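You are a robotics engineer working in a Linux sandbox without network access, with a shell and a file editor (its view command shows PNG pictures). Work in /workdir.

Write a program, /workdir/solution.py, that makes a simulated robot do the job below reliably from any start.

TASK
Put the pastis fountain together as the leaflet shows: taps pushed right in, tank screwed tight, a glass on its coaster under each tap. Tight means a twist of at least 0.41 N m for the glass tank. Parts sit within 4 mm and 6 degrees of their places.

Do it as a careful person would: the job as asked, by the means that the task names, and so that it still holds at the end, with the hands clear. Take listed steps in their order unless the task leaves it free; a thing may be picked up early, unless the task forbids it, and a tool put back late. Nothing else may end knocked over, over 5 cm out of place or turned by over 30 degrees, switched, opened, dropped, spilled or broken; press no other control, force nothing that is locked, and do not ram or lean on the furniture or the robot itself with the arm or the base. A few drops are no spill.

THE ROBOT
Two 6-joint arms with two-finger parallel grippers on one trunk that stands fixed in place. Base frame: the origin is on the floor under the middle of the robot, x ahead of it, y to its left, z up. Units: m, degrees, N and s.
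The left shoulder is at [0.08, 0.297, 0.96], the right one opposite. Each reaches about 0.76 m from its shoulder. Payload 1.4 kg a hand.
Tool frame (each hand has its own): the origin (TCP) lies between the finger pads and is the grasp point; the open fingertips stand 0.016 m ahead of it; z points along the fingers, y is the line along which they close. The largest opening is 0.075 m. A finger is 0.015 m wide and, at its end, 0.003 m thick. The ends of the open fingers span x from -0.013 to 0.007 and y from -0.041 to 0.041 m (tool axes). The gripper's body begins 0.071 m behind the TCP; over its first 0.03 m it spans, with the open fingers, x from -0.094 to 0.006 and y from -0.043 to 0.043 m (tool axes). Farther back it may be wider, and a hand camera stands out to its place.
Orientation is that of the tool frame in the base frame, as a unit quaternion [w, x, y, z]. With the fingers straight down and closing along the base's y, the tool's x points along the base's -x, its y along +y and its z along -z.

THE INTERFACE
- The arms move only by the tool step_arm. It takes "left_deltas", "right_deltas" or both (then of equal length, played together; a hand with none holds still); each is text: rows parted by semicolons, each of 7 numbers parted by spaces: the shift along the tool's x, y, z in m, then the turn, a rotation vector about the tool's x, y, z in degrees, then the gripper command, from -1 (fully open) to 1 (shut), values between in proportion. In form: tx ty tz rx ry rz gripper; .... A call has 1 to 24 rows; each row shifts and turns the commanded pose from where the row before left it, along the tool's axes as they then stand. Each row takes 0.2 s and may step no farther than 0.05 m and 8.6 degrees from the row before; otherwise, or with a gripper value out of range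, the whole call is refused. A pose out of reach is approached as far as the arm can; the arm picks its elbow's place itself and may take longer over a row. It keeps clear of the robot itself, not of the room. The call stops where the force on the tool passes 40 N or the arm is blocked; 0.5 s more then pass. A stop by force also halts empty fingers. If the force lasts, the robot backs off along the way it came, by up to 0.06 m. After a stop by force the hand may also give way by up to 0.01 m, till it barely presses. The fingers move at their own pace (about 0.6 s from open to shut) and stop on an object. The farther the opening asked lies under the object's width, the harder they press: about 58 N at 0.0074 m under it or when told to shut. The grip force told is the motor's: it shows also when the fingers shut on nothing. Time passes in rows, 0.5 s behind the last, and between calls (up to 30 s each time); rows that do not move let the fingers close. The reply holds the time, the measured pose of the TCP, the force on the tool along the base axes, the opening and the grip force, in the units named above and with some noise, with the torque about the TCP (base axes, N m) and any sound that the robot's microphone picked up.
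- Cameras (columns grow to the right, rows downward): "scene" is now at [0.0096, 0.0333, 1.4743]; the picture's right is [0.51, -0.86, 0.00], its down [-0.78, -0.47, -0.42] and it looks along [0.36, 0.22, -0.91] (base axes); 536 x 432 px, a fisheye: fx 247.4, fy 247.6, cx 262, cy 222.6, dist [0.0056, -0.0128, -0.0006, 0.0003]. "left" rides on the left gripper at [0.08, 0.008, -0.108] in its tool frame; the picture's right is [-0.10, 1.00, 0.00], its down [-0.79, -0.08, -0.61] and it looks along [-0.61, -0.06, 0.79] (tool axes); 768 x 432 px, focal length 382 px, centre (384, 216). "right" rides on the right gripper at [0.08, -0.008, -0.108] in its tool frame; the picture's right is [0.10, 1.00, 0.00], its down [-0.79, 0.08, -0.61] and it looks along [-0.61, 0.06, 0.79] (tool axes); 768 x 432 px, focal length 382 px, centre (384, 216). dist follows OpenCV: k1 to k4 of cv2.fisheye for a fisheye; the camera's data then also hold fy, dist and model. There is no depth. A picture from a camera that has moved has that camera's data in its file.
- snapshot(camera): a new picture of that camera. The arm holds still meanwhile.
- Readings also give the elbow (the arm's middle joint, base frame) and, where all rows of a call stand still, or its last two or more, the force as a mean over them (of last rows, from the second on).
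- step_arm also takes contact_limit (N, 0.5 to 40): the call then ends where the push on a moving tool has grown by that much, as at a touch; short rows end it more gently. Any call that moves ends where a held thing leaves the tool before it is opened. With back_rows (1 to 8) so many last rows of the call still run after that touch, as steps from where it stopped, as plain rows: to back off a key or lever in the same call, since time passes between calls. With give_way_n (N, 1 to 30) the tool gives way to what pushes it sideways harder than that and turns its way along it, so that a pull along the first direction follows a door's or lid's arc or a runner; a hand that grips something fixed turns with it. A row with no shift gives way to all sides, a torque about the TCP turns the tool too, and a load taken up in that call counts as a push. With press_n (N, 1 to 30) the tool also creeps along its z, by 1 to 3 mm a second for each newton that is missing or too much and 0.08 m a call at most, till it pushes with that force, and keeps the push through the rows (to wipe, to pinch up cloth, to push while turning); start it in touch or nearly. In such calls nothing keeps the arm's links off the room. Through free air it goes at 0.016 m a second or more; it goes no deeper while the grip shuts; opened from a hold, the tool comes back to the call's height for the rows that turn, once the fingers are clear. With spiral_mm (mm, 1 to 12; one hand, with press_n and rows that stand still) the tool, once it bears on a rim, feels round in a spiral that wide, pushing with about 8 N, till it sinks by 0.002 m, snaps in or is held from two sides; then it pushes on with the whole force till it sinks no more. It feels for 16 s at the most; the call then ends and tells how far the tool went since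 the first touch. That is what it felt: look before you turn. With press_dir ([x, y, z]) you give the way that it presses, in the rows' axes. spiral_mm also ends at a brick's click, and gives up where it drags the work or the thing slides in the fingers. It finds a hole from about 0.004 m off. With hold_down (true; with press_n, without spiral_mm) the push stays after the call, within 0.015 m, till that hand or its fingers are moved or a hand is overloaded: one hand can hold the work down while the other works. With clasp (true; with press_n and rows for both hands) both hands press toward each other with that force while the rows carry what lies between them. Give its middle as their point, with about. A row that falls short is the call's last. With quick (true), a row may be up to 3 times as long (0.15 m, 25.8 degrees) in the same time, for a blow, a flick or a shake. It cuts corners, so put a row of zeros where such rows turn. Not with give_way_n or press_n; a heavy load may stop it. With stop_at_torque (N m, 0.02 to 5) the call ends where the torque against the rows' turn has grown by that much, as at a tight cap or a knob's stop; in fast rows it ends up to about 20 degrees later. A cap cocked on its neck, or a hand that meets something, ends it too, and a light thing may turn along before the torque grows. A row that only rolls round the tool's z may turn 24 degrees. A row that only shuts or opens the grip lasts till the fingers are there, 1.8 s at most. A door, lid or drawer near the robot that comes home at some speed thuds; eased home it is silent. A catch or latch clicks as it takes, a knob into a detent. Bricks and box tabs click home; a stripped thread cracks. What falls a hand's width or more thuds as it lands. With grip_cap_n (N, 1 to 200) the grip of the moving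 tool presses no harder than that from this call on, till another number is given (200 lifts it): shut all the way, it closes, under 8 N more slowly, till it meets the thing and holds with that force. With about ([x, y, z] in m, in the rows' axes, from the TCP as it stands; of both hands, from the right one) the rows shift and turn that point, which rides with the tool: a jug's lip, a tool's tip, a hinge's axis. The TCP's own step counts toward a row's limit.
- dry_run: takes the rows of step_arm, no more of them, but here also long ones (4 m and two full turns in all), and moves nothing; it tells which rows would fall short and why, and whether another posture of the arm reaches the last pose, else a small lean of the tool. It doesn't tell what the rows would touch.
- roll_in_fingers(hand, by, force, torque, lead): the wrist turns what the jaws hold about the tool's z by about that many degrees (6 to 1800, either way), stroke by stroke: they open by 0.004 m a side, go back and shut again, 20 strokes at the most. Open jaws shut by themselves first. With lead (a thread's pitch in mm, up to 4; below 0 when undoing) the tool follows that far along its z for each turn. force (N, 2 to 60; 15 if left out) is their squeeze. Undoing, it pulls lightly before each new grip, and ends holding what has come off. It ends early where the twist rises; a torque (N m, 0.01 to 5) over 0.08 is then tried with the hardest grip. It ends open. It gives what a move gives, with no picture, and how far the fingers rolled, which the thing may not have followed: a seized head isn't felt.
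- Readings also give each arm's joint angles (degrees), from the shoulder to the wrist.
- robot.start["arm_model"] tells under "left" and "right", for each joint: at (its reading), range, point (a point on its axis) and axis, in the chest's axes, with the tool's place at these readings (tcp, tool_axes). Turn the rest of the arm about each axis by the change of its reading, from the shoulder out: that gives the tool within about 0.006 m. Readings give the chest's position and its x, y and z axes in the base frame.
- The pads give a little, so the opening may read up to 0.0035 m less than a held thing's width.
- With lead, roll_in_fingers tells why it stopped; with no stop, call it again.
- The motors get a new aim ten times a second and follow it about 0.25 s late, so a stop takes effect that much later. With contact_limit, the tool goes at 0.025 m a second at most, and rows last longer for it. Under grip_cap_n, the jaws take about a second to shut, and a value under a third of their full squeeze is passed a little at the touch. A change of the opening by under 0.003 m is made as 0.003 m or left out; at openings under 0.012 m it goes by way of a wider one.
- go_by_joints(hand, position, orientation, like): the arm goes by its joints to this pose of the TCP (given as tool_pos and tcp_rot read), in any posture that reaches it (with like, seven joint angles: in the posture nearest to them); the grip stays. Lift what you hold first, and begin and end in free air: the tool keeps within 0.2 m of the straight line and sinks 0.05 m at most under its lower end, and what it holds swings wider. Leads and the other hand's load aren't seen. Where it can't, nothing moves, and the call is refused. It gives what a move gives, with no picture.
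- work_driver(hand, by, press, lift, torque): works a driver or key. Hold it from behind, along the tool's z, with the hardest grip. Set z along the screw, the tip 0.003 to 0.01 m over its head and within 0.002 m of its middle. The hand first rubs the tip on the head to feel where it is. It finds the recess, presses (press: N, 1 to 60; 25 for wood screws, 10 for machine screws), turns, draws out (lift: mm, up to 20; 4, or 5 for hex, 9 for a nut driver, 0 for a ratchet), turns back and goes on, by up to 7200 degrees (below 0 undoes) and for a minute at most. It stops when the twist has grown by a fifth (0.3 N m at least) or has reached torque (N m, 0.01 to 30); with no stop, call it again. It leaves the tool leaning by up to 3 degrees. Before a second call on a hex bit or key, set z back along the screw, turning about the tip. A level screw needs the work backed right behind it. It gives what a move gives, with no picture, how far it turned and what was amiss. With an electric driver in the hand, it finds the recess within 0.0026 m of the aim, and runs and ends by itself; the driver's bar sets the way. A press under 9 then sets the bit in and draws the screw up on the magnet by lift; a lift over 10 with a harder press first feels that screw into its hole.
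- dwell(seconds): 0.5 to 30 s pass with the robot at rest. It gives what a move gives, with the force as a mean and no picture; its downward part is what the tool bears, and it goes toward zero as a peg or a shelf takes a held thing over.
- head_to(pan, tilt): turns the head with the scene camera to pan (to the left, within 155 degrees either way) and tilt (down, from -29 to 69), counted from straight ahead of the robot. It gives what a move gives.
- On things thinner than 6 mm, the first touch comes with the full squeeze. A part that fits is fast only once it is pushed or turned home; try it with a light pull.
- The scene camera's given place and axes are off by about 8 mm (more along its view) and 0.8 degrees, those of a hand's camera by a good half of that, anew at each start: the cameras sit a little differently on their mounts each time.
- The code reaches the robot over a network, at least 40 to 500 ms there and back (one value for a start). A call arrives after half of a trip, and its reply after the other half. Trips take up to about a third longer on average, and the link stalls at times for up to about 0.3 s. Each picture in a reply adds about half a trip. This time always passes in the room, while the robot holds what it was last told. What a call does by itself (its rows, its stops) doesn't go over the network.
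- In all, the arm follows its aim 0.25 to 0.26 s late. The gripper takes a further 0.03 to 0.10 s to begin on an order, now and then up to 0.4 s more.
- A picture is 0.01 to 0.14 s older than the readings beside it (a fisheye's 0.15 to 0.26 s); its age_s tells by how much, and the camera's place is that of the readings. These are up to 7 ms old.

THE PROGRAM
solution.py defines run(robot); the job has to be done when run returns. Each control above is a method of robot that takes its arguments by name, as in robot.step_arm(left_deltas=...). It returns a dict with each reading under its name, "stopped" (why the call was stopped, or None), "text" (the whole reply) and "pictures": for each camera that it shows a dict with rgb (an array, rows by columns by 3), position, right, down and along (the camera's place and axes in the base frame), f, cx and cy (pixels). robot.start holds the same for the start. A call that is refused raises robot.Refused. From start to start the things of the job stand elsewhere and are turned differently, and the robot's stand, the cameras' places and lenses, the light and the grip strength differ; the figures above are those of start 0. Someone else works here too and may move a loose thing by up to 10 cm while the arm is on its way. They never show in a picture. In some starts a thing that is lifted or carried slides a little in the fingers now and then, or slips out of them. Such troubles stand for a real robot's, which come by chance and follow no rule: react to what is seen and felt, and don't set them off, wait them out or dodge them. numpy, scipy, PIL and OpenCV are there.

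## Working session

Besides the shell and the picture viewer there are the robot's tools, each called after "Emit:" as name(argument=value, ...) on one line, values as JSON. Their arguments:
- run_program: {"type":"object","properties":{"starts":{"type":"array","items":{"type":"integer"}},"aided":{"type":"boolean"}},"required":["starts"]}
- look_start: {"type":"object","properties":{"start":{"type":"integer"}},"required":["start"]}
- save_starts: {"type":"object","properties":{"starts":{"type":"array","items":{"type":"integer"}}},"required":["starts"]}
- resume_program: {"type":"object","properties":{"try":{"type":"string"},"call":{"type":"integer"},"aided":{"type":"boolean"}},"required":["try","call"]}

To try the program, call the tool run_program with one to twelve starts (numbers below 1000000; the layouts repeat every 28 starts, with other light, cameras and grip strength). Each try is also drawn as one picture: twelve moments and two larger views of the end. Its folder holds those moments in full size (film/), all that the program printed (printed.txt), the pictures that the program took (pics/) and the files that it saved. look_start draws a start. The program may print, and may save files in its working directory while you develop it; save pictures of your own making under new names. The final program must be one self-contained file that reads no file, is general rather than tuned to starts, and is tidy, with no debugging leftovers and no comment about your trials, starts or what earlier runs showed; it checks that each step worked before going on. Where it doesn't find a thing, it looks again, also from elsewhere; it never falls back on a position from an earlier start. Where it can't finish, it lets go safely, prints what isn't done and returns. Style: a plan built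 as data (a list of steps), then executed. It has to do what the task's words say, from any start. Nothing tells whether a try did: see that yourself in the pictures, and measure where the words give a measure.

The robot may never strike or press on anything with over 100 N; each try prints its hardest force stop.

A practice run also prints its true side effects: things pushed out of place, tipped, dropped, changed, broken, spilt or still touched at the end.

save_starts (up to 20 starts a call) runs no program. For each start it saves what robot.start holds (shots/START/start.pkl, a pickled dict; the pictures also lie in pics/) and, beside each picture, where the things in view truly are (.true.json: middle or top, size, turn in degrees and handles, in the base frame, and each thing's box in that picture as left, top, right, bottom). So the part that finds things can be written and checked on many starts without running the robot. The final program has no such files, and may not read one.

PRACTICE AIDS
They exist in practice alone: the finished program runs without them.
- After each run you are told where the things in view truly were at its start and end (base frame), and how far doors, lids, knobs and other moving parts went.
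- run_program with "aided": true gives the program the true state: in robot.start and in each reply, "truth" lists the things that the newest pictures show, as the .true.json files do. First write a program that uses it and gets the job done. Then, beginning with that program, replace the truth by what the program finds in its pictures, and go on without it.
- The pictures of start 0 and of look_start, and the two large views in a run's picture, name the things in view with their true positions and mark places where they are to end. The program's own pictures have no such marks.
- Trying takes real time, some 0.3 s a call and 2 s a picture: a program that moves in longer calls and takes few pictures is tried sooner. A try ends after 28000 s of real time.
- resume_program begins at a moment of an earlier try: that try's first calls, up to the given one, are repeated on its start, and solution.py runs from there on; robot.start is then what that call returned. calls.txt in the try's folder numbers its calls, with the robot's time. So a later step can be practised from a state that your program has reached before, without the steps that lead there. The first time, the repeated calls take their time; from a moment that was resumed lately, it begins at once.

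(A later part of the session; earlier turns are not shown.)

```bash
cd /workdir; cat src/p6a_search.py; cat src/p5_sight.py
```

```text
# ---------------------------------------------------------------- searching pictures for the parts

BOARD_HEIGHT = 0.742  # roughly; the pictures tell it better
BOARD_HALF, BOARD_THICKNESS = np.array([0.165, 0.44]), 0.012


@functools.lru_cache(4000)
def template(kind, on_stand, direction, count):
    """Some points, with their directions, of a kind's outline as it is seen from a direction."""
    points, directions = outline(kind.solids + kind.stand * on_stand, kind.middle + 0.3 * unit(np.array(direction) + 0.01))
    some = np.linspace(0, len(points) - 1, count).astype(int)
    return np.insert(points[some], 3, 1, axis=1).T.astype(np.float32), directions[some].T.astype(np.float32)


def edge_cells(kind, on_stand, places, view, count):
    """For each of many places, the cells of a view's edge map that some points of a kind's outline fall in."""
    bearings = np.round(4.5 * unit(np.einsum("nji,nj->ni", places[:, :3, :3], view.eye - kind.middles(places))))
    groups = bearings @ [1, 16, 256]
    lens = np.c_[np.eye(3, 2) * view.focal / 2, np.r_[view.centre / 2 + 0.5, 1]] @ inverse(view.camera)[:3]
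    rows, columns, ways = view.edge_map.shape
    cells = np.zeros((len(places), count), np.int32)
    for first in np.unique(groups, return_index=True)[1]:
        group = groups == groups[first]
        points, directions = template(kind, on_stand, tuple(bearings[first]), count)
        matrices = (lens @ places[group]).astype(np.float32).transpose(1, 0, 2)
        (x, y, depth), (dx, dy, dz) = matrices @ points, matrices[..., :3] @ directions
        x, y = x / np.maximum(depth, 0.01), y / np.maximum(depth, 0.01)
        way = (np.arctan2(dy - y * dz, dx - x * dz) * np.float32(ways / np.pi) + ways + 0.5).astype(int) % ways
        cells[group] = (y.clip(0, rows - 1).astype(int) * columns + x.clip(0, columns - 1).astype(int)) * ways + way
    return cells


def likeness(kind, on_stand, places, views, count):
    """A quick score, for each of many places, of how well a kind's outline falls on edges in the views."""
    total, weight, middles = np.zeros(len(places)), np.zeros(len(places)), kind.middles(places)
    for view in views:
        near = np.linalg.norm(middles - view.eye, axis=1) < 0.47 + kind.radius
        inside = view.frames(view.project(middles), -kind.radius * 1000)
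        own = near & inside & ((middles - view.eye) @ view.camera[:3, 2] > 0.05)
        values = view.edge_map.take(edge_cells(kind, on_stand, places[own], view, count)).astype(np.float32)
        total[own] += np.nansum(values, 1) / count
        weight[own] += np.isfinite(values).sum(1) / count
    return total / (weight + 0.5)


def grid(xs, ys, step):
    return np.stack(np.meshgrid(np.arange(*xs, step), np.arange(*ys, step)), -1).reshape(-1, 2)


def resting_places(kind, board, spots, stances):
    """Places with a kind's middle over spots of the board's plane: flat on board or table, or aslant on the edge."""
    beyond = np.sign(spots) * np.maximum(abs(spots) - BOARD_HALF + 0.025, 0)
    slants = [(np.eye(3), np.ones(len(spots), bool))]
    for heading, tilt in itertools.product(np.radians(range(0, 360, 45)), (15, 22, 29) if kind.radius < 0.08 else ()):
        outward = np.array([np.cos(heading), np.sin(heading), 0])
        slants.append((spin(tilt * np.cross(UP, outward)), (unit(beyond) @ outward[:2] > 0.9) & (abs(beyond).max(1) < 0.05)))
    found = []
    for stance, (slant, own) in itertools.product(stances, slants):
        rotation = slant @ stance[:3, :3]
        points = (kind.points - kind.middle) @ rotation.T
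        points = points[points[:, 2] < points[:, 2].min() + BOARD_THICKNESS + 0.002]
        over = (abs(spots[own, None] + points[:, :2]) < BOARD_HALF).all(2)
        on_board = np.where(over, -points[:, 2], -1).max(1)
        on_table = -points[:, 2].min() - BOARD_THICKNESS
        if slant[2, 2] == 1:
            stable = (abs(spots[own]) < BOARD_HALF + 0.003).all(1) | (on_board < on_table)
        else:
            stable = abs(on_board - on_table) < 0.003
        places = np.tile(pose(rotation=rotation), (stable.sum(), 1, 1))
        places[:, :3, 3] = np.c_[spots[own], np.maximum(on_board, on_table)][stable] - rotation @ kind.middle
        found.append(places)
    return board @ np.vstack(found)


def nearest_views(views, point, count=6):
    seeing = [view for view in views if view.frames(view.project(point), -10)]
    return sorted(seeing, key=lambda view: np.linalg.norm(view.eye - point) + 0.15 * ~view.sees(point[None])[0])[:count]


def best_fits(kind, on_stand, places, views, count):
    """Exact fits at the most promising of many places."""
    places = places[np.argsort(-likeness(kind, on_stand, places, views, 20))[:3000]]
    scores = likeness(kind, on_stand, places, views, 40 + int(600 * kind.radius))
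    middles, fits = kind.middles(places), []
    while len(fits) < count and scores.max(initial=0) > 0.08:
        best = np.argmax(scores)
        slant = 5 if 8 < tilt_of(places[best]) < 172 else 1.2
        fits.append(refine(kind.solids + kind.stand * on_stand, places[best], nearest_views(views, middles[best]),
                           [0.004, 0.004, 0.003, slant, slant, 8], 10, pose(middles[best]), wobble=0.6))
        scores[np.linalg.norm(middles - middles[best], axis=1) < 0.012] = 0
    return fits


class Thing:
    """A part and what is known of its place. While it is held, hold is its pose in the tool's frame, in a grip."""

    def __init__(self, kind, place, on_stand=False):
        self.kind, self.place, self.on_stand = kind, place, on_stand
        self.hold, self.grip, self.clarity = None, None, kind.clarity
        self.origin = place  # where it was last taken from

    @property
    def shape(self):
        return self.kind.solids + self.kind.stand * self.on_stand

    @property
    def solids(self):
        return moved(self.shape, self.place)

    @property
    def middle(self):
        return carry(self.place, self.kind.middle)

    def outline(self, eye):
        return carry(self.place, outline(self.shape, carry(inverse(self.place), eye))[0])

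    def depth_of(self, other):
        """How deep another thing reaches into this one."""
        points = carry(inverse(self.place) @ other.place, np.vstack([other.kind.points, other.kind.middle]))
        return -gap(self.kind.solids, points).min()

    def overlaps(self, other, depth):
        same = other.kind is self.kind and np.linalg.norm(other.middle - self.middle) < 0.015
        return same or max(self.depth_of(other), other.depth_of(self)) > depth


def pick_out(wanted, fits, known=(), least=0.62):
    """Things for a list of kinds, from the clearest of the fits (kind, on_stand, fit) that do not overlap.

    least is the share of its kind's clarity that a fit must have.
    """
    found = []
    for kind, on_stand, fit in sorted(fits, key=lambda own: -own[2].support / own[0].clarity):
        thing = Thing(kind, fit.place, on_stand)
        missing = wanted.count(kind) > sum(other.kind is kind for other in found)
        clashes = (thing.overlaps(other, 0.002 if other in found else 0.008) for other in [*found, *known])
        if missing and fit.support > least * kind.clarity and not any(clashes):
            found.append(thing)
    return found


def loose_fits(kind, count, grounds, views, known=()):
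    """Fits of a kind with its middle over a spot of one of the grounds (plane, spots).

    It is sought standing, then fallen over, until so many of it show clearly.
    """
    fits = []
    for stances in [kind.standing, *kind.lying]:
        if len(pick_out([kind] * count, fits, known, 0.85)) < count:
            places = np.vstack([resting_places(kind, plane, spots, stances) for plane, spots in grounds])
            fits += [(kind, False, fit) for fit in best_fits(kind, False, places, views, 5)]
    return fits


def askew_places(kind, floor, middles, views):
    """The likeliest places of a kind, turned any way and not far over a floor, with its middle at one of some close points."""
    centre, stances = middles.mean(0), kind.stances()
    places = pose(centre) @ stances @ pose(-kind.middle)
    heights = (stances[:, 2, :3] @ (kind.points - kind.middle).T).min(1)[:, None] + middles[:, 2] - floor
    scores = np.where((-0.016 < heights) & (heights < 0.034), 0, -np.inf).astype(np.float32)
    for view in nearest_views(views, centre, 4):
        strengths, (_, columns, ways) = np.nan_to_num(view.edge_map.astype(np.float32)), view.edge_map.shape
        moves = np.round((view.project(middles) - view.project(centre)) / 2).astype(int) @ [ways, columns * ways]
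        for cells in edge_cells(kind, False, places, view, 24).T:
            scores += strengths.take(cells[:, None] + moves, mode="clip")
    best = np.argsort(-scores, None)[:min(3000, np.isfinite(scores).sum())]
    return displaced(places[best // len(middles)], middles[best % len(middles)] - centre)


def askew_fits(kind, board, spots, views, known):
    """Fits of a kind that leans on one of the known things or lies on it, with its middle about over one of the spots."""
    solids, fits = [solid for thing in known for solid in thing.solids], []
    middles = np.vstack([np.insert(spots, 2, height, axis=1) for height in np.arange(-0.005, kind.radius + 0.025, 0.005)])
    gaps = gap(solids, carry(board, middles))
    middles = middles[(-0.004 < gaps) & (gaps < kind.radius)]
    patches = np.floor(middles[:, :2] / 0.06) @ [1, 100]
    for patch in np.unique(patches):
        places = askew_places(kind, board[2, 3], carry(board, middles[patches == patch]), views)
        fits += [(kind, False, fit) for fit in best_fits(kind, False, places, views, 2)]
    return fits


def board_under(things):
    """The board's pose, from the parts on its holders and those that stand flat on it."""
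    held = sorted((thing for thing in things if thing.on_stand), key=lambda thing: (thing.kind is TAP, thing.place[0, 3]))
    seen, own = np.array([thing.place[:3, 3] for thing in held]), np.array([place[:3, 3] for _, place in STANDS])
    rough = shift(*(seen - own).mean(0))
    flat = [thing.place[:3, 3] for thing in things if not thing.on_stand and tilt_of(thing.place) < 4
            and abs(thing.place[2, 3] - rough[2, 3]) < 0.006]

    def misses(values):
        board = rough @ nudge(values)
        return np.r_[(carry(board, own) - seen).ravel(), carry(inverse(board), np.reshape(flat, (-1, 3)))[:, 2], 0.001 * values[3:5]]

    result = optimize.least_squares(misses, np.zeros(6), x_scale=[0.001] * 3 + [0.2] * 3, gtol=1e-12)
    if abs(result.fun).max() > 0.008:
        raise Trouble("the board's holders do not show")
    return rough @ nudge(result.x)


def find_parts(wanted, views):
    """The board's pose and the things for a list of kinds."""
    fits = []
    for kind, stand in dict(STANDS).items():
        places = np.array([shift(x, y, BOARD_HEIGHT) @ stand for x, y in grid((0.3, 0.7), (-0.2, 0.4), 0.005)])
        fits += [(kind, True, fit) for fit in best_fits(kind, True, places, views, 4)]
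    things = pick_out(wanted, fits)
    if len(things) == len(STANDS):
        board = board_under(things)
        for kind in dict.fromkeys(kind for kind in wanted if not kind.stand):
            spots = grid((-0.13, 0.13), (-0.2, 0.2), 0.006) if kind is FOOT else grid((-0.23, 0.19), (-0.51, 0.51), 0.005)
            fits += loose_fits(kind, wanted.count(kind), [(board, spots)], views)
        things = pick_out(wanted, fits)
    missing = [kind.name for kind in set(wanted) if wanted.count(kind) > sum(thing.kind is kind for thing in things)]
    if missing:
        raise Trouble("not found: " + ", ".join(missing))
    return board_under(things), things


# ---------------------------------------------------------------- pictures, and fitting shapes to their edges

COLOUR_MIX = np.array([[0.4, 0.4, 0.2], [0.8, 0, -0.8], [1.2, -1.2, 0]], np.float32)  # lightness and two hues


class View:
    """A picture of a hand camera, with the camera's true place."""

    def __init__(self, arm, picture):
        self.arm, self.joints, self.width = arm, arm.joints.copy(), arm.width
        self.rgb = np.ascontiguousarray(picture["rgb"])
        self.focal, self.centre = picture["f"], np.array([picture["cx"], picture["cy"]]) - 0.5
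        self.camera = arm.tool @ arm.mount
        self.ignored = np.zeros(self.rgb.shape[:2], bool)

    def ignoring(self, solids):
        """The view without the pixels around the outline of solids, lest their edges be taken for another thing's."""
        view, pixels = copy.copy(self), self.project(outline(solids, self.eye)[0])
        view.ignored = self.ignored.copy()
        view.ignored[self.index(pixels)] = True
        view.ignored = ndimage.maximum_filter(view.ignored, 7)
        return view

    def index(self, pixels):
        return tuple(np.clip(pixels[:, ::-1] + 0.5, 0, np.array(self.ignored.shape) - 1).astype(int).T)

    @property
    def eye(self):
        return self.camera[:3, 3]

    @property
    def tool(self):
        return self.camera @ inverse(self.arm.mount)

    def project(self, points):
        local = carry(inverse(self.camera), points)
        return local[..., :2] / np.maximum(local[..., 2:], 0.01) * self.focal + self.centre

    def frames(self, pixels, margin=4):
        return ((pixels > margin) & (pixels < np.array(self.rgb.shape[1::-1]) - 1 - margin)).all(-1)

    def sees(self, points, screens=()):
        """Whether points lie in the picture, hidden neither by the hand nor by other solids."""
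        hand, pixels = moved(hand_screens(self.arm.hand, self.width), self.tool), self.project(points)
        return self.frames(pixels) & ~self.ignored[self.index(pixels)] & ~hidden(hand + list(screens), points, self.eye)

    def open_pixels(self):
        """A mask of the pixels that are neither ignored nor covered by the hand."""
        mask = np.where(self.ignored, 0, 255).astype(np.uint8)
        for solid in moved(hand_screens(self.arm.hand, self.width), self.tool):
            corners = self.project(carry(solid.frame, solid.corners)).astype(np.int32)
            cv2.fillConvexPoly(mask, cv2.convexHull(corners), 0)
        return mask

    def colours(self, pixels):
        flat = pixels.reshape(-1, pixels.shape[-2], 2).astype(np.float32)
        values = cv2.remap(self.rgb.astype(np.float32), flat, None, cv2.INTER_LINEAR, borderMode=cv2.BORDER_REPLICATE)
        return values.reshape(pixels.shape[:-1] + (3,))

    def edges_across(self, pixels, normals, reach):
        """Offsets and strengths (0 to 1) of the best edges that cross each normal within reach."""
        offsets = np.arange(-reach - 3, reach + 3.1, 0.5)
        sideways = np.array([-1.5, 0, 1.5])[:, None, None] * (normals[:, ::-1] * [1, -1])
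        strips = self.colours((pixels + sideways)[:, :, None] + offsets[:, None] * normals[:, None])
        level = ndimage.uniform_filter1d(strips.mean((0, 3)), 9, axis=1) + 25
        strips = strips @ COLOUR_MIX.T
        across = np.linalg.norm(ndimage.gaussian_filter1d(strips.mean(0), 1.4, axis=1, order=1), axis=2) * 2
        along = np.linalg.norm(ndimage.gaussian_filter1d(strips[2] - strips[0], 1.4, axis=1), axis=2) / 3
        before, middle, after = across[:, 4:-6], across[:, 5:-5], across[:, 6:-4]
        contrast = (np.maximum(across - 1.5 * along - 1, 0) / level)[:, 5:-5]
        strength = contrast ** 2 / (contrast ** 2 + 0.045 ** 2) * ((middle > before) & (middle >= after))
        places = offsets[5:-5] + 0.25 * (after - before) / np.maximum(2 * middle - before - after, 1e-6)
        best = np.argsort(-strength, axis=1)[:, :2 + int(reach / 2)]
        return np.take_along_axis(places, best, 1).clip(-99, 99), np.take_along_axis(strength, best, 1)

    def edge_map(self):
        """At half size and for eight directions: how clearly an edge runs that way nearby; NaN behind the hand."""
        smooth = cv2.GaussianBlur(self.rgb.astype(np.float32), (0, 0), 0.9)
        level = cv2.blur(smooth.mean(2), (5, 5)) + 25
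        down, right = np.gradient(smooth @ COLOUR_MIX.T, axis=(0, 1))
        angles = np.linspace(0, np.pi, 8, endpoint=False, dtype=np.float32)
        across = np.stack([np.linalg.norm(np.cos(angle) * down - np.sin(angle) * right, axis=2) for angle in angles], 2)
        contrast = np.maximum(across - 1.5 * np.roll(across, 4, 2) - 1, 0) / level[..., None]
        strength = ndimage.maximum_filter(contrast ** 2 / (contrast ** 2 + 0.04 ** 2), (4, 4, 1))[::2, ::2]
        strength = ndimage.gaussian_filter(strength, (1.1, 1.1, 0))
        strength -= 0.7 * ndimage.uniform_filter(strength.mean(2), 9)[..., None]
        strength[self.open_pixels()[::2, ::2] == 0] = np.nan
        strength[[0, -1]] = strength[:, [0, -1]] = np.nan
        return strength.astype(np.float16)


class Fit:
    """Where a shape was found. support is the share of its outline that lies on edges in the pictures."""

    def __init__(self, place, support=0.0, points=0, covariance=np.eye(6)):
        self.place, self.support, self.points, self.covariance = place, support, points, covariance


def sample_edges(solids, place, pivot, view, reach, screens, bare):
    """For the outline that a view shows: its shift per unit nudge about the pivot, and the edges near it."""
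    points, directions = outline(solids, carry(inverse(place), view.eye))
    points, directions = carry(place, points), directions @ place[:3, :3].T
    pixels = view.project(points)
    tangents = view.project(points + SPACING * directions) - pixels
    lengths = np.linalg.norm(tangents, axis=1)
    kept = (view.frames(pixels) if bare else view.sees(points, screens)) & (lengths > 0.3)
    kept &= np.diff(np.floor(np.cumsum(np.minimum(lengths / 3, 1))), prepend=0) > 0
    if kept.sum() < 8:
        return None
    points, pixels, normals = points[kept], pixels[kept], unit(tangents[kept, ::-1] * [1, -1])
    depth = (points - view.eye) @ view.camera[:3, 2]
    slope = np.c_[normals * view.focal, -(normals * (pixels - view.centre)).sum(1)] / depth[:, None]
    slope = slope @ view.camera[:3, :3].T
    slope = np.c_[slope @ pivot[:3, :3], np.radians(np.cross(points - pivot[:3, 3], slope)) @ pivot[:3, :3]]
    return (slope, normals, *view.edges_across(pixels, normals, reach))


def refine(solids, guess, views, spread, reach=8, pivot=None, screens=(), wobble=1.0, bare=False):
    """Fits a shape to the edges of pictures.

    spread is the guess's doubt along and about the pivot's axes (m and degrees), reach the first search
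    distance in pixels and wobble the doubt of each camera's aim in pixels. screens may hide the shape.
    """
    pivot = guess if pivot is None else pivot
    random = np.random.default_rng(0)
    prior = np.r_[spread, np.full(2 * len(views), wobble if len(views) > 1 else 0.01)] ** -2.0
    values, place = np.zeros(len(prior)), guess
    for turn, reach in enumerate([reach, max(reach / 2, 3), 3]):
        blocks = []
        for index, view in enumerate(views):
            own = pose((pivot @ nudge(values))[:3, 3], pivot[:3, :3])
            sample = sample_edges(solids, place, own, view, reach + (len(views) > 1), screens, bare)
            if sample:
                slope = np.zeros((len(sample[0]), len(prior)))
                slope[:, :6], slope[:, 6 + 2 * index:8 + 2 * index] = sample[:2]
                blocks.append((slope, sample[2] + (sample[0] @ values[:6])[:, None], sample[3]))
        if not blocks:
            return Fit(guess)
        slope, offsets, strengths = (np.vstack(column) for column in zip(*blocks))
        starts = values[None]
        if turn == 0:
            scatter = np.linalg.inv(slope[:, :6].T @ slope[:, :6] / len(slope) / (reach / 4) ** 2 + np.diag(prior[:6]))
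            starts = np.zeros((int(1.5 * reach), len(prior)))
            starts[1:, :6] = random.normal(size=(len(starts) - 1, 6)) @ np.linalg.cholesky(scatter).T
        for width in np.geomspace(max(reach / 3.5, 1.3), 0.8, 9):
            misses = offsets - (starts @ slope.T)[..., None]
            pulls = strengths * np.exp(-0.5 * (misses / width) ** 2)
            total = pulls.sum(2)
            weights = total / (total + 0.25) / width ** 2 / 3
            normal = (slope.T * weights[:, None]) @ slope + np.diag(prior)
            pull = (weights * (pulls * misses).sum(2) / (total + 1e-9)) @ slope - prior * starts
            starts = starts + 1.3 * np.linalg.solve(normal, pull[..., None])[..., 0]
        best = np.argmax(np.log(total + 0.25).sum(1) / 3 - 0.5 * starts ** 2 @ prior)
        values = starts[best]
        place = pivot @ nudge(values) @ inverse(pivot) @ guess
    return Fit(place, pulls[best].max(1).mean(), len(slope), np.linalg.inv(normal[best])[:6, :6])
```

```bash
cd /workdir; sed -n 1,370p src/p9_job.py
```

```text
# ---------------------------------------------------------------- looking and handling

DOUBT = np.array([0.003, 0.003, 0.0018, 0.7, 0.7, 2])  # of the place of a thing that stands: m and degrees


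class Workman:
    """The skills that the steps are made of."""

    def __init__(self, robot):
        self.rig = Rig(robot)
        self.room = Room(self.rig.arms)
        self.lost = []  # things that have to be looked for

    # moving about

    def other(self, arm):
        return self.rig.arms[OTHER[arm.hand]]

    def move(self, arm, tool):
        ends = np.array([arm.joints, arm.chain.solve(tool)])
        self.rig.follow(arm, self.room.way(arm, ends, arm.width, arm.load and (arm.load.kind, arm.load.hold)))

    def park(self, arm):
        parked = mirrored(arm.hand, *PARKED)
        if arm.load:
            parked = pose(parked[:3, 3], spin([0, 0, yaw_of(parked) - yaw_of(arm.tool)]) @ arm.tool[:3, :3])
        if distance(arm.tool, parked) > 0.03:
            self.move(arm, parked)

    # looking

    def survey(self, kinds, change):
        """Looks over the table with both hands from changed outlooks, calibrates the arms and finds the parts."""
        views = []
        for arm in self.rig.arms.values():
            self.rig.line(self.other(arm), mirrored(OTHER[arm.hand], *PARKED), 0.03)
            for outlook in SURVEY:
                self.rig.line(arm, mirrored(arm.hand, *np.add(outlook, change)), 0.03)
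                views.append(self.rig.picture(arm))
        self.rig.line(arm, mirrored(arm.hand, *PARKED), 0.03)
        calibrate(views, {hand: fit_mount([view for view in views if view.arm.hand == hand]) for hand in HANDS})
        self.room.board, things = find_parts(kinds, views)
        self.room.things = things + [Thing(kind, self.room.board @ place) for kind, place in FITTINGS]

    def screens(self, *things):
        return [solid for other in self.room.things if other not in things and other.kind.mass
                and np.linalg.norm(other.middle - things[0].middle) < 0.2 for solid in other.solids]

    def refit(self, things, views, doubt=DOUBT, axes=np.eye(3), least=0.6):
        """Corrects the places of things that stand still, as one body.

        doubt is given along and about some axes, and least is the share of its usual clarity that the fit must have.
        """
        first, level = things[0], np.eye(4)
        if tilt_of(inverse(self.room.board) @ first.place) < 4:
            lean = spin(np.degrees(np.cross(first.place[:3, 2], self.room.board[:3, 2])))
            level = pose(first.middle, lean) @ pose(-first.middle)
        else:
            doubt = np.maximum(doubt, [0, 0, 0, 3, 3, 0])
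        fits = (refine([solid for thing in things for solid in thing.solids], level, views, doubt * widen, 16 * widen,
                       pose(first.middle, axes), self.screens(*things)) for widen in (1, 2.5))
        fit = next(fits)
        if fit.support < 0.7 * first.clarity and (wide := next(fits)).support > max(fit.support + 0.08, 0.7 * first.clarity):
            fit = wide
        if fit.support < least * first.clarity:
            raise Missing(first)
        for thing in things:
            thing.place = fit.place @ thing.place

    def refit_load(self, arm, view):
        """Corrects the pose of the thing in a hand, which may have slid; returns False if other things hide it."""
        thing = arm.load
        screens, points = self.screens(thing), thing.outline(view.eye)
        if view.sees(points, screens).sum() < 0.8 * view.sees(points).sum():
            return False
        doubt = np.array([0.002, 0.0005, 0.002, 1.5, 4, 2] if view.arm is arm else [0.002, 0.002, 0.002, 2, 3, 2])
        close, wide = (refine(thing.shape, thing.place, [view], doubt * widen, 14 * widen, arm.tool @ thing.grip.pad, screens)
                       for widen in (1, 3))
        fit = wide if wide.support > close.support + 0.04 else close
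        if fit.support < 0.45 * thing.clarity:
            raise Trouble(f"the {thing.kind.name} does not show in the hand")
        thing.place, thing.hold = fit.place, inverse(arm.tool) @ fit.place
        return True

    def posts(self, arm, things, way, beside):
        """Tool poses that show things from the side of a way, their costs and their lines of sight.

        They keep clear of some postures of the other arm.
        """
        middle, view, screens = things[0].middle, copy.copy(arm.view), self.screens(*things)
        tools = np.array([shift(*middle) @ turn_z(SIDE[arm.hand] * -heading) @ shift(-back, 0, 0.035) @ pointing(0, lean)
                          for heading in range(-30, 151, 15) for back in (0.08, 0.11, 0.14, 0.18) for lean in (15, 30, 45, 60)])
        sights = middle - (tools @ arm.mount)[:, :3, 3]
        costs = strain(arm, tools, 0, self.room, beside=beside) + 20 * np.linalg.norm(sights, axis=1) + 4 * abs(unit(sights) @ way)
        for index in np.flatnonzero(np.isfinite(costs)):
            view.camera, view.width = tools[index] @ arm.mount, FULL_OPENING
            costs[index] += sum(6 * (1 - view.sees(thing.outline(view.eye), screens).mean()) for thing in things)
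        return tools, costs, unit(sights)

    def watch(self, things, way, beside=()):
        """Pictures of things from the side of a way, by a free hand that stays where it took the last one.

        Given the postures that the other arm will work in, a first picture from elsewhere tells the distance.
        """
        choices = [(arm, *self.posts(arm, things, way, beside)) for arm in self.rig.arms.values() if arm.load is None]
        arm, tools, costs, sights = min(choices, key=lambda own: own[2].min())
        if not np.isfinite(costs.min()):
            raise Trouble(f"the {things[0].kind.name} cannot be seen from the side")
        chosen = [np.argmin(costs)]
        if len(beside):
            costs = self.posts(arm, things, way, beside[:1])[1] + np.where(sights @ sights[chosen[0]] < 0.6, 0, np.inf)
            chosen = [np.argmin(costs)] * bool(np.isfinite(costs.min())) + chosen
        else:
            self.park(self.other(arm))
        return [self.picture_from(arm, tools[index]) for index in chosen]

    def picture_from(self, arm, tool):
        self.move(arm, tool)
        if arm.opening != FULL_OPENING:
            self.rig.fingers(arm, FULL_OPENING)
        return self.rig.picture(arm)

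    def overlook(self, point, heading):
        """A picture of a point from well above it, by a free hand that points roughly along a heading; None if none can."""
        choices = np.array(list(itertools.product(range(-60, 61, 20), (-10, 5, 20, 35), (0.2, 0.26, 0.32))))
        tools = np.array([pose(point) @ pointing(heading + turn, lean) @ shift(0.44 * back + 0.03, 0, -back)
                          for turn, lean, back in choices])
        own = abs(choices[:, 0]) / 20 + 20 * choices[:, 2] + np.where(tools[:, 2, 3] < BOARD_HEIGHT + 0.175, np.inf, 0)
        arms = [arm for arm in self.rig.arms.values() if arm.load is None]
        costs = np.array([own + strain(arm, tools, 0, self.room) for arm in arms])
        if not np.isfinite(costs).any():
            return None
        arm, tool = arms[costs.min(1).argmin()], tools[costs.min(0).argmin()]
        self.park(self.other(arm))
        return self.picture_from(arm, tool)

    def find(self, thing):
        """Looks for a thing that was missed: where it was, near there, then all over the board."""
        board, kind = self.room.board, thing.kind
        others = [own for own in self.room.things if own not in self.lost and own.hold is None]
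        was = carry(inverse(board), thing.middle)
        last = was * [1, 1, 0]
        spots = grid((-0.25, 0.22), (-0.55, 0.55), 0.005)
        solids = [solid for own in others for solid in own.solids]
        free, open_above = (gap(solids, carry(board, np.insert(spots, 2, height + 0.005, axis=1))) > 0 for height in (0, FOOT_TOP))
        around = [last + [x, y, 0] for x, y in ((-0.07, 0.07), (0.07, 0.07), (0.07, -0.07), (-0.07, -0.07))]
        everywhere = np.insert(grid((-0.08, 0.09), (-0.42, 0.43), 0.14), 2, 0, axis=1)
        views = []
        for points, reach, least in (([was] * 3, 0.13, 0.75), (around, 0.2, 0.75), (everywhere, 1.0, 0.62)):
            taken = [self.overlook(carry(board, point), heading) for point, heading in zip(points, itertools.cycle((-55, 0, 55)))]
            views += [view.ignoring(solids + moved([BOARD], board)) for view in taken if view]
            for place in (thing.place, thing.origin):
                middle = carry(place, kind.middle)
                fit = refine(thing.shape, place, nearest_views(views, middle), [0.003] * 3 + [2] * 3, 10, pose(middle),
                             self.screens(thing))
                if fit.support > 0.7 * thing.clarity:
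                    thing.place, thing.clarity = fit.place, 0.8 * thing.clarity
                    return
            near = np.linalg.norm(spots - last[:2], axis=1) < reach
            grounds = [(board, spots[near & free]), (board @ shift(z=FOOT_TOP), spots[near & ~free & open_above])]
            fits = loose_fits(kind, 1, grounds, views, others)
            if kind is not FOOT and not pick_out([kind], fits, others, 0.9):
                fits += askew_fits(kind, board, spots[near], views, others)
            for found in pick_out([kind], fits, others, least):
                thing.place, thing.on_stand = found.place, False
                return
        raise Trouble(f"the {kind.name} cannot be found")

    # handling

    def grasp(self, hold):
        arm, thing, grip = hold.arm, hold.thing, hold.grip
        self.park(self.other(arm))
        self.rig.fingers(arm, grip.opening)
        for turn in range(3):
            short = thing.place @ hold.tool @ shift(z=-STAND_OFF)
            if turn == 0 or distance(arm.tool, short) > 0.006:
                self.move(arm, short)
                self.refit([thing], [self.rig.picture(arm)])
        goal = thing.place @ hold.tool
        self.rig.line(arm, goal, 0.015)
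        self.rig.settle(arm, goal, goal[:3, 1], tolerance=0.0011)
        if distance(arm.tool, goal) < 0.003 + 0.05 * grip.width:
            self.rig.fingers(arm, 0, grip.force)
        if not -0.005 < arm.width - grip.width < 0.003:
            self.release(arm, grip)
            raise Missing(thing)
        off = inverse(arm.tool) @ goal
        arm.load, thing.grip, thing.on_stand, thing.origin = thing, grip, False, thing.place
        thing.hold = shift(off[0, 3], 0, off[2, 3]) @ inverse(hold.tool)

    def take(self, hold, way_out):
        self.grasp(hold)
        self.rig.line(hold.arm, displaced(hold.arm.tool, way_out), 0.012)
        self.refit_load(hold.arm, self.rig.picture(hold.arm))

    def release(self, arm, grip):
        if arm.load:
            arm.unload()
        self.rig.fingers(arm, grip.opening)
        self.rig.line(arm, arm.tool @ shift(z=-STAND_OFF), 0.015)

    def lower(self, arm, goal, way_out, force):
        """Moves the tool to a pose against a way out, or until its load is stopped, and presses there."""
        for _ in range(20):
            left = (arm.tool - goal)[:3, 3] @ way_out
            self.rig.line(arm, displaced(goal, way_out * max(left - 0.013, -0.0012)), 0.005, push=0)
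            if not 0.0005 < (arm.tool - goal)[:3, 3] @ way_out < left - 0.001:
                break
        self.shove(arm, way_out, force)

    def shove(self, arm, way_out, force):
        """Presses the thing in a hand against a way out until it yields no more, and eases off."""
        with contextlib.suppress(Stopped):
            for _ in range(4):
                before = arm.tool
                self.rig.press(arm, -force * way_out, arm.load.place[:3, 3])
                if distance(arm.tool, before) < 0.002:
                    break
        self.rig.press(arm)

    def turn_for(self, arm, step, seat):
        return best_turn(self.room, arm, (arm.load.kind, arm.load.hold), arm.load.grip.opening, step, seat)

    def set_down(self, arm, place):
        """Stands the thing in a hand on the board."""
        thing = arm.load
        thing.hold = thing.hold @ inverse(self.turn_for(arm, ON_BOARD, place))
        self.move(arm, shift(z=LIFT) @ place @ inverse(thing.hold))
        self.refit_load(arm, self.rig.picture(arm))
        self.lower(arm, place @ inverse(thing.hold), UP, 1.0)
        self.release(arm, thing.grip)
        self.refit([thing], [self.rig.picture(arm)], 1.6 * DOUBT)

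    def transfer(self, thing, place):
        """Moves a thing to a place on the board."""
        hold = best_hold(self.room, thing, ON_BOARD, place)
        self.take(hold, LIFT * UP)
        self.set_down(hold.arm, place)

    def stage(self, thing, step, seat):
        """Moves a thing to where it is easier to bring to a seat, if that helps; returns whether it can get there."""
        cost, place = stopover(self.room, thing, step, seat)
        if place is not None:
            self.transfer(thing, place)
        return np.isfinite(cost)

    def tip_over(self, thing):
        """Lets a thing that lies on one side fall on the other; it then has to be looked for."""
        place = tipping_place(self.room, thing)
        self.stage(thing, ON_BOARD, place)
        self.transfer(thing, place)

    def set_aside(self, arm):
        """Puts the thing in a hand on a free spot of the board nearby, unless it already rests on the board."""
        thing = arm.load
        if self.room.height_of(thing) < 0.003:
            self.release(arm, thing.grip)
            raise Missing(thing, "had to be let go")
        places, costs = spare_places(self.room, thing, lying(thing) or standing(thing))
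        tools = places[:, None] @ thing.kind.turns @ inverse(thing.hold)
        costs += strain(arm, tools, LIFT * UP, self.room, thing.grip.opening).min(1)
        if not np.isfinite(costs.min()):
            raise Trouble(f"the {thing.kind.name} cannot be put down as it is held")
        self.set_down(arm, places[np.argmin(costs)])

    def let_down(self, arm):
        """Lowers the thing in a hand onto whatever is under it, and lets go."""
        thing = arm.load
        with contextlib.suppress(Trouble):
            self.lower(arm, displaced(arm.tool, -self.room.height_of(thing) * UP), UP, 1.0)
        self.release(arm, thing.grip)


# ---------------------------------------------------------------- putting a part into its seat

APPROACH = (0.0105, 0.007, 0.0035, -0.0005, -0.006, -0.0065, -0.007, -0.0075)  # heights over the seat's mouth


class Insertion:
    """Puts the thing in a hand into a step's seat, in a given turn, as the camera of a watching hand guides it."""

    def __init__(self, job, arm, step, turn, watcher):
        self.job, self.rig, self.arm, self.step, self.turn, self.watcher = job, job.rig, arm, step, turn, watcher
        self.thing = arm.load
        self.probe = np.zeros(3)  # how far aside of the seat's middle the part is offered

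    def tool_at(self, out):
        step = self.step
        return self.job.seat(step) @ pose(step.out * (step.thread + out) + self.probe) @ self.turn @ inverse(self.thing.hold)

    def stray(self):
        """How far the part's leading end is aside of its line."""
        nose = carry(self.thing.hold, self.step.nose)
        return square_to(carry(self.arm.tool, nose) - carry(self.tool_at(0), nose), self.job.way_out(self.step))

    def look(self):
        view = self.rig.picture(self.watcher)
        shown = self.job.refit_load(self.arm, view)
        self.job.sight(self.step, [view], self.watcher is not self.arm)
        return shown

    def back_off(self):
        self.rig.line(self.arm, self.tool_at(self.step.depth + 0.016), 0.009)

    def look_from_above(self):
        """Lifts the part, as far as the arm reaches, over what hides it, and sees how it sits in the hand."""
        raised = displaced(np.tile(self.arm.tool, (4, 1, 1)), np.outer([0.045, 0.03, 0.015, 0], UP))
        self.rig.line(self.arm, raised[np.argmax(leeway(self.arm.chain.solve(raised)) > 0)])
        self.job.refit_load(self.arm, self.rig.picture(self.watcher))
        self.back_off()

    def approach(self):
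        """Brings the part into the mouth in short moves, each of which makes up for how the ones before strayed.

        On the rim that draws it toward the middle. Returns the offset that the aims need, or None if it stays there.
        """
        step, offset = self.step, np.zeros(3)
        for height in APPROACH:
            self.rig.line(self.arm, displaced(self.tool_at(max(step.depth + height, -0.001)), offset), 0.005, push=0)
            offset = np.clip(offset - (0.5 if height > -0.005 else 1.0) * self.stray(), -0.007, 0.007)
            self.look()
            entered = self.job.offset(step)[0] - step.thread < max(step.depth - 0.0035, 0.002)
            if entered or height < -0.005 and np.linalg.norm(self.stray()) < 0.0014:
                return offset
        return None

    def probe_for(self, attempt):
        """After some misses the part is offered a little aside, each time another way."""
        return spin(137 * attempt * self.step.out) @ [0, 0.0018 * (attempt > 2), 0]

    def is_home(self, attempt):
        step, (out, aside, _) = self.step, self.job.offset(self.step)
        return out - step.thread < 0.002 + 0.2 * step.depth and aside < step.slack + 0.0004 * attempt

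    def tries(self):
        """Offers the part until it is home."""
        step, arm = self.step, self.arm
        for attempt in range(8):
            if not self.look() and attempt % 3 == 0:
                self.look_from_above()
            self.probe = self.probe_for(attempt)
            offset = self.approach()
            if offset is not None:
                self.job.lower(arm, displaced(self.tool_at(0), offset), self.job.way_out(step), step.force)
                self.look()
                if self.is_home(attempt):
                    return
            self.back_off()
        raise Trouble(f"the {step.kind.name} does not go into its seat")

    def run(self):
        """Leaves the hand holding the part in its seat. After trouble it holds it clear, or has let go where it sticks."""
        step, arm = self.step, self.arm
        self.job.move(arm, self.tool_at(step.depth + 0.02))
        try:
            self.tries()
        except Trouble:
            if arm.load and self.job.offset(step)[0] > step.depth / 2:
                self.back_off()
            if arm.load and self.job.offset(step)[0] < step.depth + 0.002:
                self.job.release(arm, arm.load.grip)
            raise


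TIGHT = 0.7  # N m to screw the tank to, well over the 0.41 asked for
PITCH = 0.0025
```

```bash
cd /workdir; sed -n 370,720p src/p9_job.py
```

```text
class Screwing:
    """Turns the part in a hand clockwise on its seat, stroke by stroke."""

    def __init__(self, rig, arm, step, seat):
        self.rig, self.arm, self.step, self.seat = rig, arm, step, seat
        self.thing, self.grip, self.first = arm.load, arm.load.grip, arm.tool
        self.axis = pose(carry(arm.tool, self.grip.pad[:3, 3]), seat[:3, :3])
        self.thread = max((inverse(seat) @ arm.load.place)[2, 3], 0)
        self.turned, self.angle, self.twist = 0, 0, 0  # degrees in all and in this stroke; N m

    def posture(self, angle):
        sunk = min(self.turned * PITCH / 360, self.thread)
        return self.arm.chain.solve(self.axis @ shift(z=-sunk) @ turn_z(-angle) @ inverse(self.axis) @ self.first)

    def stroke(self):
        """Turns on in short moves, feeling the twist after each, to the end of the sweep or until it is tight."""
        arm = self.arm
        for _ in range(self.step.sweep):
            snug = self.twist > 0.25
            if snug:
                self.rig.fingers(arm, 0)
            turns = (2,) if snug else (4, 8, 12) if self.turned > 600 else (6, 12, 18)
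            way, before = [self.posture(self.angle + turn) for turn in turns], arm.joints
            push = arm.lead_for(way[-1], -self.step.force * UP, -self.twist * snug * UP, self.axis[:3, 3])
            self.rig.follow(arm, way, push - arm.bearing(way[-1]))
            self.twist = -arm.twist(way[-1] - before, self.axis)
            gained = -spin_of(arm.tool @ inverse(self.first))[2] - self.angle
            self.angle, self.turned = self.angle + gained, self.turned + gained
            if self.twist >= TIGHT or self.angle > self.step.sweep - 10:
                return self.rig.press(arm)
        raise Trouble(f"the {self.thing.kind.name} cannot be turned")

    def regrip(self):
        """Lets go, turns the hand back and grips again."""
        arm = self.arm
        self.rig.fingers(arm, self.grip.width + 0.012)
        self.rig.follow(arm, [self.posture(self.angle * (1 - share)) for share in eased(14)])
        self.rig.fingers(arm, 0, self.grip.force)
        self.angle = 0
        if abs(arm.width - self.grip.width) > 0.005:
            raise Missing(self.thing)

    def tighten(self):
        """Returns whether the part got tight within two turns more than its thread has."""
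        self.arm.unload()
        while self.twist < TIGHT and self.turned < 360 * (self.step.thread / PITCH + 2):
            self.thing.place = self.seat @ shift(z=max(self.thread - self.turned * PITCH / 360, 0))
            if self.angle:
                self.regrip()
            self.stroke()
        self.thing.place = self.seat @ shift(z=self.thread * (self.twist < TIGHT))
        return self.twist >= TIGHT


class Threading(Insertion):
    """An insertion that is home when, after a first stroke of screwing, the thread holds against a light pull."""

    screwing = None

    def probe_for(self, attempt):
        """The watching camera tells distance least well, so after a miss the part is offered nearer to it or farther."""
        toward = carry(inverse(self.job.seat(self.step)), self.watcher.view.eye)
        return unit(square_to(toward, self.step.out)) * (0, 0.002, -0.002, 0.001)[attempt % 4]

    def is_home(self, attempt):
        if not super().is_home(attempt):
            return False
        arm, step = self.arm, self.step
        self.screwing = Screwing(self.rig, arm, step, self.job.seat(step))
        self.screwing.stroke()
        self.rig.line(arm, displaced(arm.tool, 0.009 * UP), 0.005, push=0)
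        self.look()
        if self.job.offset(step)[0] > step.thread + 0.0025:
            return False
        self.job.shove(arm, UP, step.force)
        self.look()
        return True


# ---------------------------------------------------------------- the job

SURVEY_CHANGES = [(0, 0, 0, 0, 0), (0.04, 0.02, -0.01, -10, 0), (0.01, -0.04, 0.02, 12, 4)]
TRIES = 6


class Job(Workman):
    """Carries out the steps of a plan."""

    def __init__(self, robot, plan):
        super().__init__(robot)
        self.plan, self.done = plan, []
        self.parts = {}  # the thing that was chosen for each step
        self.setbacks = collections.Counter()
        self.shaken = []  # fitted parts that a falling thing may have knocked off

    # parts and their seats

    def seat(self, step):
        return self.parts[step.base].place @ step.seat

    def way_out(self, step):
        return self.seat(step)[:3, :3] @ step.out

    def offset(self, step):
        """How far a step's part is out of its seat, aside of it and turned from it."""
        error = inverse(self.seat(step)) @ self.parts[step].place
        away = carry(error, step.nose) - step.nose
        turned = min(angle_between(error, turn) for turn in step.kind.turns) if step.kind.period else tilt_of(error)
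        return away @ step.out, np.linalg.norm(square_to(away, step.out)), turned

    def at_seat(self, step):
        out, aside, _ = self.offset(step)
        return -0.006 < out < step.hover and aside < 0.012

    def lodged(self, step):
        """Whether a step's part sits in its seat so deep that it must not be pulled, only driven farther."""
        return (step in self.parts and self.parts[step].hold is None and self.at_seat(step)
                and self.offset(step)[0] < step.thread + max(step.depth / 2, 0.003))

    def sight(self, step, views, same_distance=False):
        """Corrects the place of all that is assembled from what pictures show around a step's seat."""
        marks, before = [self.parts[own] for own in step.marks], self.seat(step)
        doubt = DOUBT * [0.05 if same_distance else 1, 1, 1, 1, 1, 1]
        bearing = np.degrees(np.arctan2(*(marks[0].middle - views[-1].eye)[1::-1]))
        self.refit(marks, views, doubt, spin(bearing * UP), 0.48)
        for own in {*self.done, step}:
            if self.parts[own] not in marks and self.parts[own].hold is None:
                self.parts[own].place = displaced(self.parts[own].place, (self.seat(step) - before)[:3, 3])

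    def check(self, step, view):
        """Raises unless a picture shows a step's part in its seat."""
        thing, doubt = self.parts[step], np.array([0.002, 0.002, 0.0012, 2, 2, 2])
        if step.action is not Job.fit and self.lodged(step):
            thing.place = self.seat(step) @ pose(step.out * self.offset(step)[0] / 2)
            doubt[:3] = 0.0004 + 0.003 * step.out
        if step.thread:
            self.refit([self.parts[step.base], thing], [view], least=0.48)
        self.sight(step, [view], bool(step.thread))
        self.refit([thing], [view], doubt, self.seat(step)[:3, :3], 0.48)
        out, aside, turned = self.offset(step)
        lenience = 0.0004 * self.setbacks[step]
        if out > step.proud + lenience or aside > step.slack + 0.0015 + lenience / 2 or turned > 5.5:
            raise Trouble(f"the {step.kind.name} is not in its seat")
        if thing.kind.period:
            thing.place = min(thing.place @ thing.kind.turns, key=lambda own: angle_between(own, self.seat(step)))

    def verify(self, step, arm):
        """Checks a step from where the hand that did it stands; if that shows too little or a fault, from the side."""
        things, way_out = [self.parts[step.base], self.parts[step]], self.way_out(step)
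        square = abs(unit(self.seat(step)[:3, 3] - (arm.tool @ arm.mount)[:3, 3]) @ way_out) < 0.3
        if square or step.action is Job.fit:
            with contextlib.suppress(Trouble):
                return self.check(step, self.rig.picture(arm))
        return self.check(step, self.watch(things, way_out)[0])

    # getting hold of a step's part

    def choose(self, step):
        if step not in self.parts or distance(self.parts[step].place, self.seat(step)) > 0.08:
            self.parts.pop(step, None)
            steps = [own for own in self.plan if own.kind is step.kind and own not in self.parts]
            things = [thing for thing in self.room.all_of(step.kind) if thing not in self.parts.values()]
            self.parts[step] = best_part(self.room, things, steps, self.parts[self.plan[0]].place)
        return self.parts[step]

    def free_hands(self):
        for arm in self.rig.arms.values():
            if arm.load:
                self.set_aside(arm)

    def fetch(self, step):
        """Gets a step's part into a hand; returns that arm and the turn in which to seat the part."""
        for arm in self.rig.arms.values():
            if arm.load and arm.load is self.parts.get(step):
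                with contextlib.suppress(Trouble):
                    self.park(self.other(arm))
                    return arm, self.turn_for(arm, step, self.seat(step))
        self.free_hands()
        thing = self.choose(step)
        if not self.at_seat(step) and not self.stage(thing, step, self.seat(step)) and thing.kind is TAP:
            self.tip_over(thing)
        hold = best_hold(self.room, thing, step, self.seat(step))
        self.take(hold, self.way_out(step) * step.hover if self.at_seat(step) else LIFT * UP)
        return hold.arm, self.turn_for(hold.arm, step, self.seat(step))

    def grasp_in_place(self, step):
        self.free_hands()
        hold = hold_in_place(self.room, self.parts[step], step)
        self.grasp(hold)
        return hold.arm

    # the actions of the plan

    def stand(self, step):
        """Stands the foot where the hands can do the later steps."""
        self.free_hands()
        self.parts = {step: self.room.all_of(FOOT)[0]}
        for thing, place in arrangement(self.room, self.plan[1:]):
            self.transfer(thing, place)

    def fit(self, step):
        """Takes a part and puts it on its seat."""
        arm, turn = self.fetch(step)
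        Insertion(self, arm, step, turn, arm).run()
        self.release(arm, arm.load.grip)
        self.verify(step, arm)

    def plug(self, step):
        """Takes a tap and pushes it right in."""
        if self.lodged(step):
            arm = self.grasp_in_place(step)
            self.shove(arm, self.way_out(step), step.force)
        else:
            arm, turn = self.fetch(step)
            Insertion(self, arm, step, turn, arm).run()
        self.release(arm, arm.load.grip)
        self.verify(step, arm)

    def screw(self, step):
        """Takes the tank, sets it on the thread while the other hand's camera watches, and turns it tight."""
        if self.lodged(step):
            arm = self.grasp_in_place(step)
            screwing = Screwing(self.rig, arm, step, self.seat(step))
        else:
            arm, turn = self.fetch(step)
            seated = self.seat(step) @ turn
            sweep = np.array([seated @ turn_z(-share * step.sweep) @ inverse(arm.load.hold) for share in (0, 0.5, 1)])
            views = self.watch([self.parts[step.base], Thing(step.kind, seated)], UP, [arm.joints, *arm.chain.solve(sweep)])
            self.sight(step, views)
            threading = Threading(self, arm, step, turn, self.other(arm))
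            threading.run()
            screwing = threading.screwing
        tight = screwing.tighten()
        self.release(arm, screwing.grip)
        self.verify(step, arm)
        if not tight:
            raise Trouble(f"the {step.kind.name} does not get tight")

    # running the plan

    def look_over(self):
        """Surveys the table, and again from other outlooks while something is not found."""
        for change in SURVEY_CHANGES[:-1]:
            with contextlib.suppress(Trouble):
                return self.survey([step.kind for step in self.plan], change)
        return self.survey([step.kind for step in self.plan], SURVEY_CHANGES[-1])

    def riders(self, thing):
        """The steps that have put parts on a thing, or on those parts."""
        found = []
        for step in self.done:
            if step.base and self.parts[step.base] in [thing, *(self.parts[own] for own in found)]:
                found.append(step)
        return found

    def regain(self, thing):
        """Finds a lost thing. If it has moved, the parts on it are lost too, and if it is heavy it may have hit others."""
        before, riders = thing.place, self.riders(thing)
        self.lost += [self.parts[step] for step in riders if self.parts[step] not in self.lost]
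        self.find(thing)
        if thing.kind.period:
            thing.place = min(thing.place @ thing.kind.turns, key=lambda own: angle_between(own, before))
        self.lost.remove(thing)
        stayed = distance(thing.place, before) < 0.008
        for step in riders:
            self.parts[step].place = self.seat(step)
            if stayed:
                self.lost.remove(self.parts[step])
        if thing.kind is FOOT and not riders:
            self.done = []
        elif not stayed and thing.kind.mass >= GLASS.mass:
            self.shaken = [own for own in map(self.parts.get, self.done[1:]) if own is not thing and not self.riders(own)]

    def recover(self):
        """Gets empty hands clear, finds what is lost and takes back the steps that no longer hold."""
        for arm in self.rig.arms.values():
            if arm.load is None and arm.opening == 0:
                self.rig.fingers(arm, min(arm.width + 0.02, FULL_OPENING))
                with contextlib.suppress(Trouble):
                    self.rig.line(arm, arm.tool @ shift(z=-STAND_OFF))
        while self.lost or self.shaken:
            if self.lost:
                self.regain(self.lost[0])
            else:
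                thing = self.shaken.pop()
                self.refit([thing], self.watch([thing], UP), least=0.48)
            self.done = [step for step in self.done if not step.base or self.at_seat(step) and self.offset(step)[2] < 10]

    def perform(self, step):
        self.recover()
        if step is self.next_step():
            step.action(self, step)
            self.done.append(step)

    def next_step(self):
        return next((step for step in self.plan if step not in self.done), None)

    def work(self):
        self.look_over()
        while step := self.next_step():
            try:
                self.perform(step)
            except (Trouble, ValueError) as trouble:
                self.setbacks[step] += 1
                if self.setbacks[step] == TRIES:
                    raise Trouble(trouble) from trouble
                if isinstance(trouble, Missing) and trouble.thing not in self.lost:
                    self.lost.append(trouble.thing)

    def leave(self):
        """Puts down whatever is held and draws the hands back."""
        for arm in self.rig.arms.values():
            for put_down in (self.set_aside, self.set_aside, self.let_down, self.let_down):
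                with contextlib.suppress(Trouble, ValueError):
                    if arm.load:
                        put_down(arm)
                    self.park(arm)

    def run(self):
        try:
            self.work()
        except Trouble as trouble:
            print(f"Stopped because {trouble}.")
            print("Not done:", ", ".join(step.name for step in self.plan if step not in self.done))
        else:
            print("The fountain is assembled.")
        if self.room.board is not None:
            self.leave()


def leaflet():
    """The steps of the leaflet, in its order."""
    foot = Step("foot", Job.stand, FOOT)
    coasters = [Step(f"{name} coaster", Job.fit, COASTER, foot, shift(x, 0, FOOT_TOP), depth=0.001, slack=0.002)
                for name, x in (("first", 0.072), ("second", -0.072))]
    glasses = [Step(f"{name} glass", Job.fit, GLASS, coaster, shift(z=0.004), depth=0.01, slack=0.0018, landmark=foot)
               for name, coaster in zip(("first", "second"), coasters)]
    block = Step("tap block", Job.fit, BLOCK, foot, shift(z=0.122), depth=0.017, force=3)
    taps = [Step(f"{name} tap", Job.plug, TAP, block, turn_z(yaw) @ shift(0.028, 0, 0.012), depth=0.017, force=8,
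                 out=(1, 0, 0), proud=0.0016) for name, yaw in (("first", 0), ("second", 180))]
    seal = Step("seal", Job.fit, SEAL, block, shift(z=0.027), depth=0.013)
    tank = Step("tank", Job.screw, TANK, block, shift(z=0.0314), depth=0.003, slack=0.004, thread=0.0075, sweep=75)
    sieve = Step("sieve", Job.fit, SIEVE, tank, shift(z=0.071), depth=0.029)
    lid = Step("lid", Job.fit, LID, sieve, shift(z=0.0365), depth=0.0065, landmark=tank)
    return [foot, *coasters, *glasses, block, *taps, seal, tank, sieve, lid]


def run(robot):
    Job(robot, leaflet()).run()
```

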